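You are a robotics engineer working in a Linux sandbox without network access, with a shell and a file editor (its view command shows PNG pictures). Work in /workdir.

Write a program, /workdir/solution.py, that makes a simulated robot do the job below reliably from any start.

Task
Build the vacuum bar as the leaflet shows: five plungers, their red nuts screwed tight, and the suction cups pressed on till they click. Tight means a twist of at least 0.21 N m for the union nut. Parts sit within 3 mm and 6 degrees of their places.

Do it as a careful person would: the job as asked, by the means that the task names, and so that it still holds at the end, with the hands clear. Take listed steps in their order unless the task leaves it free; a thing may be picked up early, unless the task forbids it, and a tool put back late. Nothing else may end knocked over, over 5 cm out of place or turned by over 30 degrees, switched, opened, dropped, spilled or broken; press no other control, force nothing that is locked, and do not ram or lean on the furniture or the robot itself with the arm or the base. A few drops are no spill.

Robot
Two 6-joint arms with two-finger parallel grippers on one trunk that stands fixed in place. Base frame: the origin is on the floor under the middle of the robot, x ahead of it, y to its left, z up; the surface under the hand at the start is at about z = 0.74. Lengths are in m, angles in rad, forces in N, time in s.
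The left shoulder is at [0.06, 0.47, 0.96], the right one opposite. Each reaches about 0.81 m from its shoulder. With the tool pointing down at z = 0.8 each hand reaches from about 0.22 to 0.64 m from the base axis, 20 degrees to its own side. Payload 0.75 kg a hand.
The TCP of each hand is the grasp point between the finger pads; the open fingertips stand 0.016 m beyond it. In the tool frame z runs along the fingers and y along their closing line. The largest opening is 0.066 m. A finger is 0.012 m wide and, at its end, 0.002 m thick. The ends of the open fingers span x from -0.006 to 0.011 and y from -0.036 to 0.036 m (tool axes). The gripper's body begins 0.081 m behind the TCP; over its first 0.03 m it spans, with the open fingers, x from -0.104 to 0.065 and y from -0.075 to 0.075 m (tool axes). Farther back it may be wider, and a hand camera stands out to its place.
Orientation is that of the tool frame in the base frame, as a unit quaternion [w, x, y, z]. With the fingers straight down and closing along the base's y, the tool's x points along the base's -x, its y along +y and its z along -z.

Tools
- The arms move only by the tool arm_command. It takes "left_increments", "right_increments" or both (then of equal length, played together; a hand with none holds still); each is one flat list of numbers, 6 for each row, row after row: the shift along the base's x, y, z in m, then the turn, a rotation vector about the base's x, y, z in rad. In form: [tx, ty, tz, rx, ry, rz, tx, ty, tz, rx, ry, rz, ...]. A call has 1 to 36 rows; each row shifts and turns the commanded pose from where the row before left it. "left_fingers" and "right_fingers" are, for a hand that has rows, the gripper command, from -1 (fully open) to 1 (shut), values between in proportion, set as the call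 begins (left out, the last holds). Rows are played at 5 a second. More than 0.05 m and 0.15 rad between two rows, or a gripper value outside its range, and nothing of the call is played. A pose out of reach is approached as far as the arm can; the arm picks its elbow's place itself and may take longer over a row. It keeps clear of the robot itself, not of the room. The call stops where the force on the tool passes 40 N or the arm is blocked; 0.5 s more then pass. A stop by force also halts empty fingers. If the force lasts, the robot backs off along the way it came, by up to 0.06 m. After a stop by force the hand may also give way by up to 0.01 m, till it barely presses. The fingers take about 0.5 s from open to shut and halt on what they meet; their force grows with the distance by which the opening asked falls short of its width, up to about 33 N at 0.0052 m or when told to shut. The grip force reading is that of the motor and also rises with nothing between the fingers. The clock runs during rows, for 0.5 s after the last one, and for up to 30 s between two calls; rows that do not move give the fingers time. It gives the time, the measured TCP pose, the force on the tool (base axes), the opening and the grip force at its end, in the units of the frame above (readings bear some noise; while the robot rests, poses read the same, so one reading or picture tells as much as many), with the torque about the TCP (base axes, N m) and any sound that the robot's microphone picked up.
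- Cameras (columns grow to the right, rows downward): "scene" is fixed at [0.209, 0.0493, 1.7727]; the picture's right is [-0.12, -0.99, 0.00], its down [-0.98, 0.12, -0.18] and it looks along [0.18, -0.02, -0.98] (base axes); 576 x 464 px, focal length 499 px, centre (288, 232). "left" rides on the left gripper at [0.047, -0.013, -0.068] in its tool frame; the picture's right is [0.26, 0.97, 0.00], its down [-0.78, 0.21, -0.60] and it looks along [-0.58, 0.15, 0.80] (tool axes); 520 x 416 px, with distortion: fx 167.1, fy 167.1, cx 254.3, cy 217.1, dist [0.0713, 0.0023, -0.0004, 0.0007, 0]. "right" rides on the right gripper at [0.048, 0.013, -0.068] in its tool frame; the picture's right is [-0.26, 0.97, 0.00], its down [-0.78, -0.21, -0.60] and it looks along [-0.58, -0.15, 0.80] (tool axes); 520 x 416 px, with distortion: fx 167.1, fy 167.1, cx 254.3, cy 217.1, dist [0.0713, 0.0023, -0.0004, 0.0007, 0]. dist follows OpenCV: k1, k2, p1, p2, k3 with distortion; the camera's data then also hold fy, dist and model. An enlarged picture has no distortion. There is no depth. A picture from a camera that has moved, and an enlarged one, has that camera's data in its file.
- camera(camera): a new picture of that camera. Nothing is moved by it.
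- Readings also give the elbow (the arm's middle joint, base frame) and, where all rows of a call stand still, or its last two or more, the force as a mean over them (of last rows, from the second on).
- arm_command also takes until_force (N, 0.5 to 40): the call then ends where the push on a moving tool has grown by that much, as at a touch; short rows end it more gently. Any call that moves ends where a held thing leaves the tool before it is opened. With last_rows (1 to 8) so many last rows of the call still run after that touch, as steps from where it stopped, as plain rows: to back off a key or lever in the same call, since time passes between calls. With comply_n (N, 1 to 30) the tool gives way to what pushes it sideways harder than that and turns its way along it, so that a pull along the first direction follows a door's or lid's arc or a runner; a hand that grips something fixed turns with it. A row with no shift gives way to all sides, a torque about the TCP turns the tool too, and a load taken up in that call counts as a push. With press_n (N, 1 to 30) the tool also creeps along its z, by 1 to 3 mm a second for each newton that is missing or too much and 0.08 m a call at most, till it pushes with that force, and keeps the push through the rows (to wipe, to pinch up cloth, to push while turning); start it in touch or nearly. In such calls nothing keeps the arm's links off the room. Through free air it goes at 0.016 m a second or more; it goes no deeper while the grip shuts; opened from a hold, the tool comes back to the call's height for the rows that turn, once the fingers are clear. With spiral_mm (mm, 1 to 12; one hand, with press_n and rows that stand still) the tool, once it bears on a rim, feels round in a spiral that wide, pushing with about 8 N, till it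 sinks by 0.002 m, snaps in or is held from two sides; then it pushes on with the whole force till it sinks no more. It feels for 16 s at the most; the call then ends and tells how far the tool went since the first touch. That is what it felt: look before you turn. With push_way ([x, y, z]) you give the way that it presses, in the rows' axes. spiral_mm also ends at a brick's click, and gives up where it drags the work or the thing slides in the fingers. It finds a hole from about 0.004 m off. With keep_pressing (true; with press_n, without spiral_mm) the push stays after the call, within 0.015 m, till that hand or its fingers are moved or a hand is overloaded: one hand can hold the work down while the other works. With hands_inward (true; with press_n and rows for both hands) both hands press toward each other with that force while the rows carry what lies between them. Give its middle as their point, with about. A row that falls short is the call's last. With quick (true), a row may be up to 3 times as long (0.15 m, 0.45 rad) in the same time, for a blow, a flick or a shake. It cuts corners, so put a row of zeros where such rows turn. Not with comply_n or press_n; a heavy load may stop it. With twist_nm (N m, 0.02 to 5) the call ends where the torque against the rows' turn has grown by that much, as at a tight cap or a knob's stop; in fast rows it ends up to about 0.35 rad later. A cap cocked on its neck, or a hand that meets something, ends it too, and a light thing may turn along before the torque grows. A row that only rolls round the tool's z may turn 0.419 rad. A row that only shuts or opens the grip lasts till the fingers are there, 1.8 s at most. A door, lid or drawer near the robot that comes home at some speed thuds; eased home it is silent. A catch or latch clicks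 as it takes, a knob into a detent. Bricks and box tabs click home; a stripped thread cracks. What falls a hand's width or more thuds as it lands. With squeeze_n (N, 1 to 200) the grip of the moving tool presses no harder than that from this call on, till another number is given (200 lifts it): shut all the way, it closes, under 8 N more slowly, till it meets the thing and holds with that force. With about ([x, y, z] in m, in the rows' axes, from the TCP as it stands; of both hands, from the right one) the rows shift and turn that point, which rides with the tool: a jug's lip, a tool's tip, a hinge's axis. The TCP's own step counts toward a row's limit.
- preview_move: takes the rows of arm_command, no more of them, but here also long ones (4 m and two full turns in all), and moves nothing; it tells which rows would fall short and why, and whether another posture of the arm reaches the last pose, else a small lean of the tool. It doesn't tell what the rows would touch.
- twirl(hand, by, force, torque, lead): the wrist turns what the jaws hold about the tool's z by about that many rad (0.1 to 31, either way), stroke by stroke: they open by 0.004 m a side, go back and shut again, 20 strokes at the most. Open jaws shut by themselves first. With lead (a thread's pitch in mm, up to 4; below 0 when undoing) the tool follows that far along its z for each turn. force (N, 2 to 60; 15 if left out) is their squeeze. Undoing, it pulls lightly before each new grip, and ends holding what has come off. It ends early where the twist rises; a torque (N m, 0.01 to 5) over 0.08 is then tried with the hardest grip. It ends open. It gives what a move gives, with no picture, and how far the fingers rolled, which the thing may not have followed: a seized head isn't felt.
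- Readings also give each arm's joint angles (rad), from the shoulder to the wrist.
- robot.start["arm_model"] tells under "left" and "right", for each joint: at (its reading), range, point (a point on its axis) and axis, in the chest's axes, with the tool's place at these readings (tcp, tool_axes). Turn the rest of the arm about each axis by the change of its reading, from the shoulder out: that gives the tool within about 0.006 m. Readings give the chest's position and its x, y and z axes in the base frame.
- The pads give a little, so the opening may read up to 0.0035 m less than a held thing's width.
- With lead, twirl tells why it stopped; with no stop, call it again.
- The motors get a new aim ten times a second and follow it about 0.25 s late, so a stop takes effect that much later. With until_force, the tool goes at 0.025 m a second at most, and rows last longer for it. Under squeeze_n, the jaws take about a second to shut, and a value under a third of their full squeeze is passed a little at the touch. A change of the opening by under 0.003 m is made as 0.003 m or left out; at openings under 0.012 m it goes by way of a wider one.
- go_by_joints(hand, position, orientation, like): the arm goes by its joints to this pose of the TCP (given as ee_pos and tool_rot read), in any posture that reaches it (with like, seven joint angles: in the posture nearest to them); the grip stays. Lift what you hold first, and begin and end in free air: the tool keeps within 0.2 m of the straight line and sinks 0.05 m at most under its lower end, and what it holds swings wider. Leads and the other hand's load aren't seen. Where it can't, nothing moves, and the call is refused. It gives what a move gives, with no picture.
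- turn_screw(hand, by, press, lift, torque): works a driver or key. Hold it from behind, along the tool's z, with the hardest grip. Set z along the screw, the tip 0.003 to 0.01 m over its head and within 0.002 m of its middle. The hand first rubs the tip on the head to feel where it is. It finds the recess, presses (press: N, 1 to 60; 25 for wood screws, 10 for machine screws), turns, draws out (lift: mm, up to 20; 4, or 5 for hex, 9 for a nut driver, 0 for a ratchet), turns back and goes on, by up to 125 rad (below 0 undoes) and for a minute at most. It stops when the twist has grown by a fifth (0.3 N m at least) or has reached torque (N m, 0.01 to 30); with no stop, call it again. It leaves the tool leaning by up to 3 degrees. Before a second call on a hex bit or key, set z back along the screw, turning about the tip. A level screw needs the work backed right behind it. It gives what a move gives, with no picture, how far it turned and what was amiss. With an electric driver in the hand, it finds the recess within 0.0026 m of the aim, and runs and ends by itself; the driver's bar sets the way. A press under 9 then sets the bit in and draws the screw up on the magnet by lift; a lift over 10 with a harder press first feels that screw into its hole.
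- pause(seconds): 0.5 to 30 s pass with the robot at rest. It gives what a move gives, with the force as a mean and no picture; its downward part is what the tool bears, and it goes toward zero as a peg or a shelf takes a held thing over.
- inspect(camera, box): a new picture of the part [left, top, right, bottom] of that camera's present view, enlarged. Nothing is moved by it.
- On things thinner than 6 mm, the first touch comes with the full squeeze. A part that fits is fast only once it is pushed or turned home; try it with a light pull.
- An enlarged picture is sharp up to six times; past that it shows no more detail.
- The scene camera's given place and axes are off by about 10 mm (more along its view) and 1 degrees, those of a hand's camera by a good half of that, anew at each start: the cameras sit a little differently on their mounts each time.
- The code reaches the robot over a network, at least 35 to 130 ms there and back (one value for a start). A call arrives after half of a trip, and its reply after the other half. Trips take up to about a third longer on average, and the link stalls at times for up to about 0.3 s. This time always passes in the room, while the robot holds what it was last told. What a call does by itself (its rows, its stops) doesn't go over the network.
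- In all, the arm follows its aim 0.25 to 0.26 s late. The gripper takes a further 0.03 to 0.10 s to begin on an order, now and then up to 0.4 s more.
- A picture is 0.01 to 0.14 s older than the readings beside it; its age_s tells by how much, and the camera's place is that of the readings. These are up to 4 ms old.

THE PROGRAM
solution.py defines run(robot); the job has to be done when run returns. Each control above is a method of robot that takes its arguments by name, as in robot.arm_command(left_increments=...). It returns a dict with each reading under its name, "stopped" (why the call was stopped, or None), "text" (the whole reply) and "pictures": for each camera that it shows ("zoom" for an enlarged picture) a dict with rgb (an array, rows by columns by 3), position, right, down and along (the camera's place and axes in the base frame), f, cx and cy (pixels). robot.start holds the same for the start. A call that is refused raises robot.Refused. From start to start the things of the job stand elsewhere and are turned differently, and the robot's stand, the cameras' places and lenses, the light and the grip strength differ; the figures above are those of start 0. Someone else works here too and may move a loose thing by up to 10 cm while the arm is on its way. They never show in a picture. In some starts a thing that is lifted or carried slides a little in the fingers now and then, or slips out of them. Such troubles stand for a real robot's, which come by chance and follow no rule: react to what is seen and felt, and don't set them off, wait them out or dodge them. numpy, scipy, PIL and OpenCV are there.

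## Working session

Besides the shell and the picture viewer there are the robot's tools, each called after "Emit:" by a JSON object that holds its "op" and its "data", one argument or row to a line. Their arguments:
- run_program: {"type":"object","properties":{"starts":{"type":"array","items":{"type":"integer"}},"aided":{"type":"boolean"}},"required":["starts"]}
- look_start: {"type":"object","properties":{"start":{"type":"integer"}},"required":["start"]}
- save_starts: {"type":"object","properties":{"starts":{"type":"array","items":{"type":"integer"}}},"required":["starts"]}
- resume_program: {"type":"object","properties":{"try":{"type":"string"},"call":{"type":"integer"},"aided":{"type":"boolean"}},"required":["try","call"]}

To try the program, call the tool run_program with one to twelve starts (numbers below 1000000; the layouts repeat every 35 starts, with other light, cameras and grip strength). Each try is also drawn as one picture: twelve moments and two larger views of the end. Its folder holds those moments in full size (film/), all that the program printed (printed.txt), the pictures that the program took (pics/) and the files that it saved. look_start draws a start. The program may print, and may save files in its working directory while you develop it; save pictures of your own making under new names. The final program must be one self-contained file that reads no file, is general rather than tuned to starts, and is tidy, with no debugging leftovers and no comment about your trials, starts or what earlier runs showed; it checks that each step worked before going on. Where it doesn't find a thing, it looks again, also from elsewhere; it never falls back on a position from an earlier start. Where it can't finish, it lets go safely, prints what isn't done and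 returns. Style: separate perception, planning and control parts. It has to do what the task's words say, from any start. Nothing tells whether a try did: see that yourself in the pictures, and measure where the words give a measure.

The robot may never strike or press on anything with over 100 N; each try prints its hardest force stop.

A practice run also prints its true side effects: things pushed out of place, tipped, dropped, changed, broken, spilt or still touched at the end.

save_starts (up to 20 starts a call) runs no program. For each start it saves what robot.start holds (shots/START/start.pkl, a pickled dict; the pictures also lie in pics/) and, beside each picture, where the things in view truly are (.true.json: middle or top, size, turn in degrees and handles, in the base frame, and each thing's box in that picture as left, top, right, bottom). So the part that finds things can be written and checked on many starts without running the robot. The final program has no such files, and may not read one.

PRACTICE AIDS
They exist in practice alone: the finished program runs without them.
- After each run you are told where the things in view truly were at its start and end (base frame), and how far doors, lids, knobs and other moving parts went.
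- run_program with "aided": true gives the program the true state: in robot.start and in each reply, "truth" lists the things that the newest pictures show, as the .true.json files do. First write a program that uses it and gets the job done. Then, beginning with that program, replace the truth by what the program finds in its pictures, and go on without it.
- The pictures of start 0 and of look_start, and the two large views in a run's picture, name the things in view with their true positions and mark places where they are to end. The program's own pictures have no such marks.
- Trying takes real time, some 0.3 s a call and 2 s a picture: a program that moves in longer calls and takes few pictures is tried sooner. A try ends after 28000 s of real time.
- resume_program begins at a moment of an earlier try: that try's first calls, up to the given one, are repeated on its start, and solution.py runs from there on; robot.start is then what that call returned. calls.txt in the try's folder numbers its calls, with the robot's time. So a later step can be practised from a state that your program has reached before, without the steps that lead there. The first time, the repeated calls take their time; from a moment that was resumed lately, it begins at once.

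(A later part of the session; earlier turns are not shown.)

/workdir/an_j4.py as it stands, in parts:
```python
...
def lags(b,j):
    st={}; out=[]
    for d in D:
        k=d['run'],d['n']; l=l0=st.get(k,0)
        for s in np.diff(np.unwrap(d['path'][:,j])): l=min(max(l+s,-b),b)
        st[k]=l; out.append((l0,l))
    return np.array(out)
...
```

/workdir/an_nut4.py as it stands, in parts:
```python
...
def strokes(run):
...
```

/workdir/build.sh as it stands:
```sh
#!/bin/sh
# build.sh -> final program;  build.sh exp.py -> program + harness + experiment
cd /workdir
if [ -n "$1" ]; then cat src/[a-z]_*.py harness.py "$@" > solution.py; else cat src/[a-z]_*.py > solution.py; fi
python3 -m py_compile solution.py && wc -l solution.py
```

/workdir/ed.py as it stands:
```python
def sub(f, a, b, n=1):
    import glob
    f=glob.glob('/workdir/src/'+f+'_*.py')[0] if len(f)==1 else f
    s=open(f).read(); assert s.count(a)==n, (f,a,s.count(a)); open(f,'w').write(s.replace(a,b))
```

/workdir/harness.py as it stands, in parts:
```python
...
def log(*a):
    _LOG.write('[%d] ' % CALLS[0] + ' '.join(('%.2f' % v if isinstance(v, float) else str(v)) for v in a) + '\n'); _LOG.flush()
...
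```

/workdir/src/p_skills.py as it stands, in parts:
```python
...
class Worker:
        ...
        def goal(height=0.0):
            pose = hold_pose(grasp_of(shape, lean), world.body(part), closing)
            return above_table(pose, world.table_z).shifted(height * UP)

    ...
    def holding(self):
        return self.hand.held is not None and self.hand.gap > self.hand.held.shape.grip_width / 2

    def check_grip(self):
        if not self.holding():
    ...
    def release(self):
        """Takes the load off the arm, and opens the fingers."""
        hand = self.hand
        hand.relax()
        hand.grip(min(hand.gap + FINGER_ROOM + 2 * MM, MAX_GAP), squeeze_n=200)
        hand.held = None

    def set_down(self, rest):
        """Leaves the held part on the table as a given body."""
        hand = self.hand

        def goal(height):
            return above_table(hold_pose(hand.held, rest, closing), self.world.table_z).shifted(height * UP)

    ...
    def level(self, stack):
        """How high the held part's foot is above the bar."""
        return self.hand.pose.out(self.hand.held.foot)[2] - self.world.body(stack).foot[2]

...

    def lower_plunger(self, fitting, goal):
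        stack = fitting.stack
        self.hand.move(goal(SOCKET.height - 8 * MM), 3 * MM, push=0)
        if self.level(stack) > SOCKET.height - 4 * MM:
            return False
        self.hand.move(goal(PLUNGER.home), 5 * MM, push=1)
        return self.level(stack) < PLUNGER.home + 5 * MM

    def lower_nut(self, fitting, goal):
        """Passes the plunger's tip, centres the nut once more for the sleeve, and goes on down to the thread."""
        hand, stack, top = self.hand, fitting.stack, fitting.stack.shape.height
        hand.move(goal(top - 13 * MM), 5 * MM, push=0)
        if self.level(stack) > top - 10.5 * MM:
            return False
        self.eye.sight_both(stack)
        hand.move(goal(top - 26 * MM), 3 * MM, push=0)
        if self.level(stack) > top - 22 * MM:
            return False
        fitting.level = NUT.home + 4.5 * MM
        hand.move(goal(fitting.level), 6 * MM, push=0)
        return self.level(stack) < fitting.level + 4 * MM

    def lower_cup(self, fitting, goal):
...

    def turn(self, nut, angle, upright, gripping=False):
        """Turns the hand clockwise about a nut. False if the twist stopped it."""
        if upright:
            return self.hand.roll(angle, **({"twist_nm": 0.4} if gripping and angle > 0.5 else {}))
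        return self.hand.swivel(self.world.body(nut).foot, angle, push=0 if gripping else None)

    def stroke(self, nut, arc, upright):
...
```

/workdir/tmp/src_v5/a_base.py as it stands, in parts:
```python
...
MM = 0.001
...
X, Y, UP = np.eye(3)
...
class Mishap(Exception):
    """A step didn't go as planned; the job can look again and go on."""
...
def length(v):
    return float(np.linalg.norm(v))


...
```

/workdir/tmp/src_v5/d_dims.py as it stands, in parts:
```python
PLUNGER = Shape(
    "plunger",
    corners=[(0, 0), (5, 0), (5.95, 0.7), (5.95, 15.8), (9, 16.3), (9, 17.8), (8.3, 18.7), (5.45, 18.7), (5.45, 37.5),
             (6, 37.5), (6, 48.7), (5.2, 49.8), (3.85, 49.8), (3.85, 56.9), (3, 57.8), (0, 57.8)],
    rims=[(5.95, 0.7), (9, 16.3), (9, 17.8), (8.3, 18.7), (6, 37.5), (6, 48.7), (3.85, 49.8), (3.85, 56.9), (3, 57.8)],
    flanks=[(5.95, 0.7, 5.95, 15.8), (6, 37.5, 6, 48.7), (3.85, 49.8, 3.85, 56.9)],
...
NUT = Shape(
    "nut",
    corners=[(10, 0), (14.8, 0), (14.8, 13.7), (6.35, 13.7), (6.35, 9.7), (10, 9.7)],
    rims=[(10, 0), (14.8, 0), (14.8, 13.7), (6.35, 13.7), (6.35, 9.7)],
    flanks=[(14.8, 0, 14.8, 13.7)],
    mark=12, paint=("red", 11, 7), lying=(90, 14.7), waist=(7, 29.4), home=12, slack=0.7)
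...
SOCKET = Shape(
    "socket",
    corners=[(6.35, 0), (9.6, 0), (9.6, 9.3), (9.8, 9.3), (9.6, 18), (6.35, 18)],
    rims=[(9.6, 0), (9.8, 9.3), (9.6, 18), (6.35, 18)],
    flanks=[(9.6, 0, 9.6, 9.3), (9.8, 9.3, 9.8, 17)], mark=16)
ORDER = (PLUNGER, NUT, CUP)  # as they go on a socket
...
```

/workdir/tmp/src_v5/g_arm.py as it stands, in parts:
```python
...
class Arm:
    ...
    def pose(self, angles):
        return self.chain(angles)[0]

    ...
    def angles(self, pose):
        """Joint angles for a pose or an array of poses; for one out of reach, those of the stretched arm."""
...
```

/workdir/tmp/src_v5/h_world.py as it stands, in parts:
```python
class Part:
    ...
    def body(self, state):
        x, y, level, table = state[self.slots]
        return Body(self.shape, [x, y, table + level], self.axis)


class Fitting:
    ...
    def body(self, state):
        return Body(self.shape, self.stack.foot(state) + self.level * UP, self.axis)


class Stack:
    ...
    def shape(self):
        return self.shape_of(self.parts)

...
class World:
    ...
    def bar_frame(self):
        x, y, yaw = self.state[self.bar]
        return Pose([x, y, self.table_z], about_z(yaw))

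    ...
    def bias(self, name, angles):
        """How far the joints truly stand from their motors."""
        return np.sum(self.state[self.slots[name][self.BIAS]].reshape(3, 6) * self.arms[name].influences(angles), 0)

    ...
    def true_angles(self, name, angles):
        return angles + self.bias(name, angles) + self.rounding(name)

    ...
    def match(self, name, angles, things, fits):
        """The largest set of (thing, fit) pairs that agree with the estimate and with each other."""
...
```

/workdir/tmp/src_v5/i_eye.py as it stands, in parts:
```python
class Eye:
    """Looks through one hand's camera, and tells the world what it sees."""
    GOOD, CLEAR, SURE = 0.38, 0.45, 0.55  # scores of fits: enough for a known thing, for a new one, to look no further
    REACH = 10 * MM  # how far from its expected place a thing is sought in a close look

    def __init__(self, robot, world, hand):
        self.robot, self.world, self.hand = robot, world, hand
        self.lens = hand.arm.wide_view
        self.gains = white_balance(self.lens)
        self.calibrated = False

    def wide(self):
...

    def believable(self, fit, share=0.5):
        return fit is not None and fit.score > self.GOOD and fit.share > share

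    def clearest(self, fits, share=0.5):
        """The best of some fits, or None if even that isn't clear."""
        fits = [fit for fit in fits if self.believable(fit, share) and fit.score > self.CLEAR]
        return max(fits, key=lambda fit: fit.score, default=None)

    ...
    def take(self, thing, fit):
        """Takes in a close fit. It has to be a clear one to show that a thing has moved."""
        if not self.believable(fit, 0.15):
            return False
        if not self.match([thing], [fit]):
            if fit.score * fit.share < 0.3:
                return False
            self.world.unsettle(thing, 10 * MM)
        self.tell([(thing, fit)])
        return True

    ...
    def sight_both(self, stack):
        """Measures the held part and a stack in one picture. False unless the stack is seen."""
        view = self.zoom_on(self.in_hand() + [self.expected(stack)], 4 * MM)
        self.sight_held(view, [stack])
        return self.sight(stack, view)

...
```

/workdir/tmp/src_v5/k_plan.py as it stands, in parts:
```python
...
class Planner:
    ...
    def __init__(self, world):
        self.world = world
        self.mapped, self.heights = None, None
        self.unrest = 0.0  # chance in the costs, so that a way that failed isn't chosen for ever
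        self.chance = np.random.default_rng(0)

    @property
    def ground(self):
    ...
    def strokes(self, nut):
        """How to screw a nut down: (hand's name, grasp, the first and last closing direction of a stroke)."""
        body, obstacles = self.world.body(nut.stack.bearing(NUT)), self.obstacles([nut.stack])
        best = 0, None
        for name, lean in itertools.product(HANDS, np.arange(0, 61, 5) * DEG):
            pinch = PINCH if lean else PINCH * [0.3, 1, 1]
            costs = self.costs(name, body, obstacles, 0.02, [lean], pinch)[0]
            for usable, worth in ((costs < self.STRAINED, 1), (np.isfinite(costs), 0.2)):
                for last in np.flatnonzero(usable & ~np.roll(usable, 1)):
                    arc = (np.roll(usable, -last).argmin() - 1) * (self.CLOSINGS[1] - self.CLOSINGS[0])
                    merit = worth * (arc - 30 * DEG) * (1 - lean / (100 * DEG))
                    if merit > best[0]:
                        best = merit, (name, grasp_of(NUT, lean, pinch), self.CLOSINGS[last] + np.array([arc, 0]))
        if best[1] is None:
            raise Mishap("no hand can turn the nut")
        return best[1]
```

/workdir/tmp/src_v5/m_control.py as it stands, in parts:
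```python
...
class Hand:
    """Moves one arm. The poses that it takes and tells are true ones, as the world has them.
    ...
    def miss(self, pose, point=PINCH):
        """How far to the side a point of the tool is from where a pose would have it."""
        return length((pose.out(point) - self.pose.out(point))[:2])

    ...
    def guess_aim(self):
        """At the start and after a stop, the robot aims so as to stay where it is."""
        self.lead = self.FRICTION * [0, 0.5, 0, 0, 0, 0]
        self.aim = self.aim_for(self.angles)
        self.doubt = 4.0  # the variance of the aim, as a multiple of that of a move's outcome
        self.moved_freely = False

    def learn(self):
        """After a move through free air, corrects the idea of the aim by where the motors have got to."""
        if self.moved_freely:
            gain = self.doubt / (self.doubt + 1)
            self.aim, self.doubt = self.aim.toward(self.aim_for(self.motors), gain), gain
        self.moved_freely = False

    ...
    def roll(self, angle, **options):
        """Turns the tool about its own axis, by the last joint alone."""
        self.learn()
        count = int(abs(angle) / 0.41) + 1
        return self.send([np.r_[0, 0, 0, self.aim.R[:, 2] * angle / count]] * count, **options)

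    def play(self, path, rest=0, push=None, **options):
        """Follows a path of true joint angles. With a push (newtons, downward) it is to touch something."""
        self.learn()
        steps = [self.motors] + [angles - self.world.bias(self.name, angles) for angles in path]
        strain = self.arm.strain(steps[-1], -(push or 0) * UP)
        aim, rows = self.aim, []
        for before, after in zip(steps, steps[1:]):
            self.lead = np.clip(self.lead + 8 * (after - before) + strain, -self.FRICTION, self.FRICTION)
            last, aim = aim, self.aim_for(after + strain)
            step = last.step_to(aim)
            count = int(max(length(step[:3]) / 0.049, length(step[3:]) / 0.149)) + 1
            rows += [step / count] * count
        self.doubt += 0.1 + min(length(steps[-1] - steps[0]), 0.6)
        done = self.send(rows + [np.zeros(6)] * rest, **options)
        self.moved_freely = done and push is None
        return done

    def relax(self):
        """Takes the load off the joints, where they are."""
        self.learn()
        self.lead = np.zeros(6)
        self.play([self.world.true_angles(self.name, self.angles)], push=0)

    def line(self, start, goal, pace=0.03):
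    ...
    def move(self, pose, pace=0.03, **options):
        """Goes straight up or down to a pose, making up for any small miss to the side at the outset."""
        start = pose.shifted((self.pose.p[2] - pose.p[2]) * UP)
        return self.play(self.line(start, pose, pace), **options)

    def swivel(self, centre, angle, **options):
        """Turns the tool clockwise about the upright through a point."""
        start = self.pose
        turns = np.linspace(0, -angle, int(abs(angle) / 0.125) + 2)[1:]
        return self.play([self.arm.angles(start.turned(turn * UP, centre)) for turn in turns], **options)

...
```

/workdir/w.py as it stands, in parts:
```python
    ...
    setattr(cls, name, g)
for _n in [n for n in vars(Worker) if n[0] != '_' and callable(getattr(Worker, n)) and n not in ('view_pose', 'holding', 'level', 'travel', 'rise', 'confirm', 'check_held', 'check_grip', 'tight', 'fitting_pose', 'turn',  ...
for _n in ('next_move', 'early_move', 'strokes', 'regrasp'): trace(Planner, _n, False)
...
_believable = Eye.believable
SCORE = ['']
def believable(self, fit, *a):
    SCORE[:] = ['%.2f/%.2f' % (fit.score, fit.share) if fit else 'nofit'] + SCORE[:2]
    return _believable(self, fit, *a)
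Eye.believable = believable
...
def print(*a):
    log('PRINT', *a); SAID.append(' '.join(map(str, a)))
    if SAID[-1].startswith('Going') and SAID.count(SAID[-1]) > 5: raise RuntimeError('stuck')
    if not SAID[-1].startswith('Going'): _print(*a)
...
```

```bash
cd /workdir && cat ed.py | head -20 && cat > tmp/e20.py <<'EOF'
from ed import sub
# --- control: a push may be a vector
sub('m', '''        """Follows a path of true joint angles. With a push (newtons, downward) it is to touch something."""
        self.learn()
        steps = [self.motors] + [angles - self.world.bias(self.name, angles) for angles in path]
        strain = self.arm.strain(steps[-1], -(push or 0) * UP)
''', '''        """Follows a path of true joint angles. With a push (newtons, downward or a vector) it is to touch something."""
        self.learn()
        steps = [self.motors] + [angles - self.world.bias(self.name, angles) for angles in path]
        strain = self.arm.strain(steps[-1], push if np.ndim(push) else -(push or 0) * UP)
''')
sub('m', '''    def relax(self):
        """Takes the load off the joints, where they are."""
        self.learn()
        self.lead = np.zeros(6)
        self.play([self.world.true_angles(self.name, self.angles)], push=0)
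''', '''    def relax(self, push=0):
        """Takes the load off the joints, where they are, but for a push."""
        self.learn()
        self.lead = np.zeros(6)
        self.play([self.world.true_angles(self.name, self.angles)], push=push)
''')
# --- planning: the tug
sub('k', '''        self.chance = np.random.default_rng(0)
''', '''        self.chance = np.random.default_rng(0)
        self.bar_origin = None  # where the bar was before any nut was turned
''')
sub('k', '''            raise Mishap("no hand can turn the nut")
        return best[1]
''', '''            raise Mishap("no hand can turn the nut")
        return best[1]

    def push_on(self, nut):
        """The force to keep on a nut in a stroke: down till its thread has caught, then against the bar's creeping."""
        place = self.world.bar_frame().p * [1, 1, 0]
        if self.bar_origin is None:
            self.bar_origin = place
        if nut.level > NUT.home + 2.8 * MM:
            return -2 * UP
        return 5 * (self.bar_origin - place) / max(length(self.bar_origin - place), 10 * MM)
''')
# --- skills
sub('p', '''    def lower_plunger(self, fitting, goal):
        stack = fitting.stack
        self.hand.move(goal(SOCKET.height - 8 * MM), 3 * MM, push=0)
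        if self.level(stack) > SOCKET.height - 4 * MM:
            return False
        self.hand.move(goal(PLUNGER.home), 5 * MM, push=1)
        return self.level(stack) < PLUNGER.home + 5 * MM

    def lower_nut(self, fitting, goal):
        """Passes the plunger's tip, centres the nut once more for the sleeve, and goes on down to the thread."""
        hand, stack, top = self.hand, fitting.stack, fitting.stack.shape.height
        hand.move(goal(top - 13 * MM), 5 * MM, push=0)
        if self.level(stack) > top - 10.5 * MM:
            return False
        self.eye.sight_both(stack)
        hand.move(goal(top - 26 * MM), 3 * MM, push=0)
        if self.level(stack) > top - 22 * MM:
            return False
        fitting.level = NUT.home + 4.5 * MM
        hand.move(goal(fitting.level), 6 * MM, push=0)
        return self.level(stack) < fitting.level + 4 * MM
''', '''    def sink(self, stack, goal, level, slack):
        """Lowers the held part to a level, with a light push if it lags. False if it is caught on the way."""
        for push in (0, 2):
            self.hand.move(goal(level), slack, push=push)
            if self.level(stack) < level + slack:
                return True
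        return False

    def lower_plunger(self, fitting, goal):
        stack = fitting.stack
        return self.sink(stack, goal, SOCKET.height - 8 * MM, 3.5 * MM) and self.sink(stack, goal, PLUNGER.home, 4 * MM)

    def lower_nut(self, fitting, goal):
        """Passes the plunger's tip, centres the nut once more for the sleeve, and goes on down to the thread."""
        stack, top = fitting.stack, fitting.stack.shape.height
        if not self.sink(stack, goal, top - 13.5 * MM, 3.5 * MM):
            return False
        self.eye.sight_both(stack)
        fitting.level = NUT.home + 4.5 * MM
        return self.sink(stack, goal, top - 26 * MM, 3.5 * MM) and self.sink(stack, goal, fitting.level, 4 * MM)
''')
sub('p', '''    def turn(self, nut, angle, upright, gripping=False):
        """Turns the hand clockwise about a nut. False if the twist stopped it."""
        if upright:
            return self.hand.roll(angle, **({"twist_nm": 0.4} if gripping and angle > 0.5 else {}))
        return self.hand.swivel(self.world.body(nut).foot, angle, push=0 if gripping else None)
''', '''    def turn(self, nut, angle, upright, push=None):
        """Turns the hand clockwise about a nut, which it grips if there is a push. False if the twist stopped it."""
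        if upright:
            return self.hand.roll(angle, **({"twist_nm": 0.4} if push is not None and angle > 0.5 else {}))
        return self.hand.swivel(self.world.body(nut).foot, angle, push=push)
''')
sub('p', '''        hand = self.hand
        hand.relax()
        twist, narrowest = 0.0, hand.gap
        while arc > 0.03:
            small = (0.07 if twist > self.SNUG else 0.3) if upright else 0.15
            step = min(max(self.FREE_TURN - nut.turned, small), arc)
            if not self.turn(nut, step, upright, gripping=True):
''', '''        hand, push = self.hand, self.planner.push_on(nut)
        hand.relax(push)
        twist, narrowest, start = 0.0, hand.gap, hand.pose
        while arc > 0.03 and hand.gap > NUT.grip_width - 2.4 * MM and (upright or hand.miss(start) < 6 * MM):
            small = (0.07 if twist > self.SNUG else 0.3) if upright else 0.15
            step = min(max(self.FREE_TURN - nut.turned, small), arc)
            if not self.turn(nut, step, upright, push):
''')
# --- perception
sub('i', '''    GOOD, CLEAR, SURE = 0.38, 0.45, 0.55  # scores of fits: enough for a known thing, for a new one, to look no further
''', '''    FAINT, GOOD = 0.3, 0.38  # scores of fits: enough to show that a known thing is there, and to measure it
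    CLEAR, SURE = 0.45, 0.55  # enough for a new thing, and to look no further
''')
sub('i', '''    def believable(self, fit, share=0.5):
        return fit is not None and fit.score > self.GOOD and fit.share > share
''', '''    def believable(self, fit, share=0.5, score=GOOD):
        return fit is not None and fit.score > score and fit.share > share
''')
sub('i', '''        fits = [fit for fit in fits if self.believable(fit, share) and fit.score > self.CLEAR]
''', '''        fits = [fit for fit in fits if self.believable(fit, share, self.CLEAR)]
''')
sub('i', '''        if not self.believable(fit, 0.15):
            return False
        if not self.match''', '''        if not self.believable(fit, 0.15):
            return self.believable(fit, 0.4, self.FAINT) and bool(self.match([thing], [fit]))
        if not self.match''')
sub('i', '''                break
        if fit:
            self.hand.held''', '''                break
        if not fit and self.believable(fits[0], 0.5, self.FAINT):
            fit = fits[0]
        if fit:
            self.hand.held''')
EOF
./py tmp/e20.py && grep -n "FAINT\|believable" src/*.py | cut -c1-150; grep -h "gap" runs/019_start*/out.txt | head -0; ./py - <<'EOF'
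from an_nut4 import *
import collections
c=collections.Counter(); mins=[]
for run in sorted(os.listdir('runs')):
    if run.startswith('019_'):
        for s in strokes(run):
            mins.append((min(r[1] for r in s['rows']), s['lean'], run[9:], s['i'], round(max(np.hypot(*(r[3]-s['rows'][0][3])[:2]) for r in s['rows'])*1000,1), len(s['rows'])))
print(sorted(mins)[:25]); print(sorted([m for m in mins if m[1]], key=lambda m:-m[4])[:15])
EOF
```

```text
def sub(f, a, b, n=1):
    import glob
    f=glob.glob('/workdir/src/'+f+'_*.py')[0] if len(f)==1 else f
    s=open(f).read(); assert s.count(a)==n, (f,a,s.count(a)); open(f,'w').write(s.replace(a,b))
src/i_eye.py:3:    FAINT, GOOD = 0.3, 0.38  # scores of fits: enough to show that a known thing is there, and to measure it
src/i_eye.py:52:    def believable(self, fit, share=0.5, score=GOOD):
src/i_eye.py:57:        fits = [fit for fit in fits if self.believable(fit, share, self.CLEAR)]
src/i_eye.py:120:        fits = [fit for fit in fits if self.believable(fit, 0.7)]
src/i_eye.py:182:        if not self.believable(fit, 0.15):
src/i_eye.py:183:            return self.believable(fit, 0.4, self.FAINT) and bool(self.match([thing], [fit]))
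src/i_eye.py:198:        if body.lying and self.believable(fit, 0.15):
src/i_eye.py:216:        if not fit and self.believable(fits[0], 0.5, self.FAINT):
src/i_eye.py:239:        if not self.believable(fit, 0.25):
src/i_eye.py:246:        if self.believable(below, 0.25):
[(0.0, 15, '12', 401, np.float64(24.4), 14), (26.8, 0, '15', 615, np.float64(8.2), 2), (27.7, 0, '12', 489, np.float64(5.3), 8), (27.8, 0, '11', 213, np.float64(1.5), 2), (27.8, 0, '11', 298, np.float64(3.3), 2), (27.8, 0, '11', 306, np.float64(2.0), 2), (27.8, 0, '11', 315, np.float64(5.6), 10), (27.8, 0, '11', 423, np.float64(1.3), 8), (27.8, 0, '11', 471, np.float64(1.6), 2), (27.8, 0, '11', 480, np.float64(3.3), 2), (27.8, 0, '15', 393, np.float64(5.4), 21), (27.8, 0, '15', 474, np.float64(2.2), 2), (27.8, 0, '15', 519, np.float64(4.7), 21), (27.8, 0, '15', 574, np.float64(6.1), 21), (27.8, 0, '15', 607, np.float64(1.6), 2), (27.8, 0, '15', 668, np.float64(4.5), 2), (27.8, 0, '15', 678, np.float64(4.5), 2), (27.8, 0, '15', 686, np.float64(6.0), 11), (27.8, 0, '15', 730, np.float64(1.5), 2), (27.8, 0, '15', 738, np.float64(1.7), 2), (27.8, 0, '15', 746, np.float64(1.4), 2), (27.8, 0, '15', 754, np.float64(3.9), 8), (27.8, 0, '8', 437, np.float64(2.3), 2), (27.8, 0, '8', 463, np.float64(5.9), 7), (27.8, 0, '8', 574, np.float64(1.1), 2)]
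[(0.0, 15, '12', 401, np.float64(24.4), 14), (28.0, 5, '14', 276, np.float64(8.3), 16), (28.3, 10, '6', 301, np.float64(5.1), 20), (28.1, 10, '6', 235, np.float64(4.3), 2), (27.9, 20, '2', 693, np.float64(3.8), 6), (28.1, 33, '13', 367, np.float64(3.7), 8), (28.1, 20, '16', 444, np.float64(3.7), 7), (28.0, 20, '10', 272, np.float64(3.4), 2), (28.1, 20, '13', 672, np.float64(3.4), 2), (27.9, 15, '2', 494, np.float64(3.4), 2), (29.1, 15, '10', 383, np.float64(3.2), 2), (28.8, 33, '13', 356, np.float64(3.2), 5), (27.9, 20, '5', 586, np.float64(3.2), 5), (28.1, 20, '15', 233, np.float64(3.1), 2), (28.1, 20, '16', 375, np.float64(3.1), 2)]
```

```bash
cd /workdir && cat > tmp/e21.py <<'EOF'
from ed import sub
sub('p', '''        twist, narrowest, start = 0.0, hand.gap, hand.pose
        while arc > 0.03 and hand.gap > NUT.grip_width - 2.4 * MM and (upright or hand.miss(start) < 6 * MM):
''', '''        twist, start, narrowest, sliding_off = 0.0, hand.pose, hand.gap, hand.gap - 2 * MM
        while arc > 0.03 and hand.gap > sliding_off and (upright or hand.miss(start) < 6 * MM):
''')
sub('w.py', "'fitting_pose', 'turn',", "'fitting_pose', 'sink', 'turn',")
sub('w.py', "def believable(self, fit, *a):\n    SCORE[:] = ['%.2f/%.2f' % (fit.score, fit.share) if fit else 'nofit'] + SCORE[:2]\n    return _believable(self, fit, *a)",
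 "def believable(self, fit, *a):\n    SCORE[:] = ['%.2f/%.2f' % (fit.score, fit.share) if fit else 'nofit'] + SCORE[:2]\n    return _believable(self, fit, *a)")
EOF
./py tmp/e21.py
cat > x_drop.py <<'EOF'
# ---------------- recovery test (practice only): lets go of some carried parts ----------------
_send = Hand.send
DROP = {}
def send(self, rows, **o):
    if not DROP:
        DROP['rng'] = rng = np.random.default_rng(int(abs(self.robot.start['left_ee_pos'][0]) * 1e4 + abs(self.robot.start['right_ee_pos'][1]) * 1e7))
        DROP['left'] = {s: sorted(rng.integers(0, 9, 1 + (rng.random() < 0.3)).tolist()) for s in ORDER}; DROP['seen'] = dict.fromkeys(ORDER, 0)
        log('DROPS', {s.name: v for s, v in DROP['left'].items()})
    rows = np.round(rows, 4)
    if self.held is not None and self.gap > 5 * MM and np.abs(np.sum(rows[:, :3], 0)).max() > 0.07:
        shape = self.held.shape; DROP['seen'][shape] += 1
        if DROP['left'][shape] and DROP['seen'][shape] > DROP['left'][shape][0]:
            DROP['left'][shape].pop(0)
            k = int(DROP['rng'].integers(1, len(rows) + 1))
            _send(self, rows[:k]); log('DROPPING', shape.name, self.pose.p * 1000)
            _send(self, np.zeros((2, 6)), gap=self.gap + 8 * MM); _send(self, np.zeros((4, 6)), gap=0)
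            self.guess_aim()
            raise Mishap('the held thing left the tool (test, %s)' % shape.name)
    return _send(self, rows, **o)
Hand.send = send
EOF
./build.sh w.py x_drop.py && ./py lint.py | tail -5; ./py tmp/smoke.py 2>&1 | tail -15 | cut -c1-200; cat tmp/smoke.py | head -40
```

```text
2476 solution.py
attr? arm_command 1692
attr? suppress 2012
attr? start 2170
attr? suppress 2281
attr? inspect 1055
lower False
press False
upright None
lower False
press True
upright None
straighten None
top (True, False, 0.10631776391984869)
refit None
stroke False
stroke False
look_at None
ground [-1.  -0.5  0.   0. ]
finish None
outcome Not done: 0 plungers aren't in, 0 nuts aren't tight, 2 cups aren't on straight.
from rep import *
from snap import *
import traceback, functools
G=source('src'); DEG=G['DEG']
run='017_start1'; F=Fake(run); S=pickle.load(open(f'tmp/snap_{run}.pkl','rb'))
class Mock(Serve):
    class Refused(Exception): pass
    heard=''
    def arm_command(s,**k): return dict(s.last, stopped=None, text='', heard=s.heard)
    def camera(s,**k): return {'pictures':s.start['pictures']}
def attempt(name,f):
    try: print(name, f())
    except G['Mishap'] as e: print(name,'Mishap',e)
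    except Exception: traceback.print_exc()
def fresh(d):
    R=Mock(F); job,k,args=revive(G,R,d); R.i=d['pic']; R.last={**F.start,**d['reply']}; return R,job,k,args
d=[d for d in S if d['kind']=='sight' and d['held'] and d['held'][0]=='cup'][2]
for heard in ('','snap'):
    R,job,k,(st,*_)=fresh(d); R.heard=heard
    closing=G['azimuth_of'](k.hand.pose.R[:,1]); goal=functools.partial(k.fitting_pose,st,closing); fit=st.bearing(G['CUP'])
    attempt('lower',lambda:k.lower_cup(fit,goal)); attempt('press',lambda:k.press_cup(st))
    attempt('upright',lambda:k.turn_upright(k.hand.held.placed_by(k.hand.pose),1))
d=[d for d in S if d['kind']=='sight_top' and d['pic']==689][0]
R,job,k,(st,*_)=fresh(d); cup=st.parts[-1]
attempt('straighten',lambda:k.straighten(cup)); attempt('top',lambda:(k.sight_top(st),cup.fast,cup.tilt))
R.last[k.name+'_finger_gap']=0.028
attempt('refit',lambda:k.refit(cup,job.planner.regrasp(cup)[1]))
attempt('stroke',lambda:k.stroke(st.parts[1],1.0,True)); st.parts[1].turned=18.3;attempt('stroke',lambda:k.stroke(st.parts[1],1.0,False))
attempt('look_at',lambda:job.look_at(np.array([.5,.1,.74])))
attempt('ground',lambda:np.unique(job.planner.ground)[:4])
attempt('finish',job.finish); attempt('outcome',job.outcome)
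```

```bash
cd /workdir && sed -i '/self.guess_aim()/d' x_drop.py && ./build.sh w.py x_drop.py && rm -rf tmp/src_v6 && cp -r src tmp/src_v6 && df -h /workdir | tail -1 && du -sh runs
```

```text
2475 solution.py
/dev/vda        252G   15G   67G  18% /
13G	runs
```

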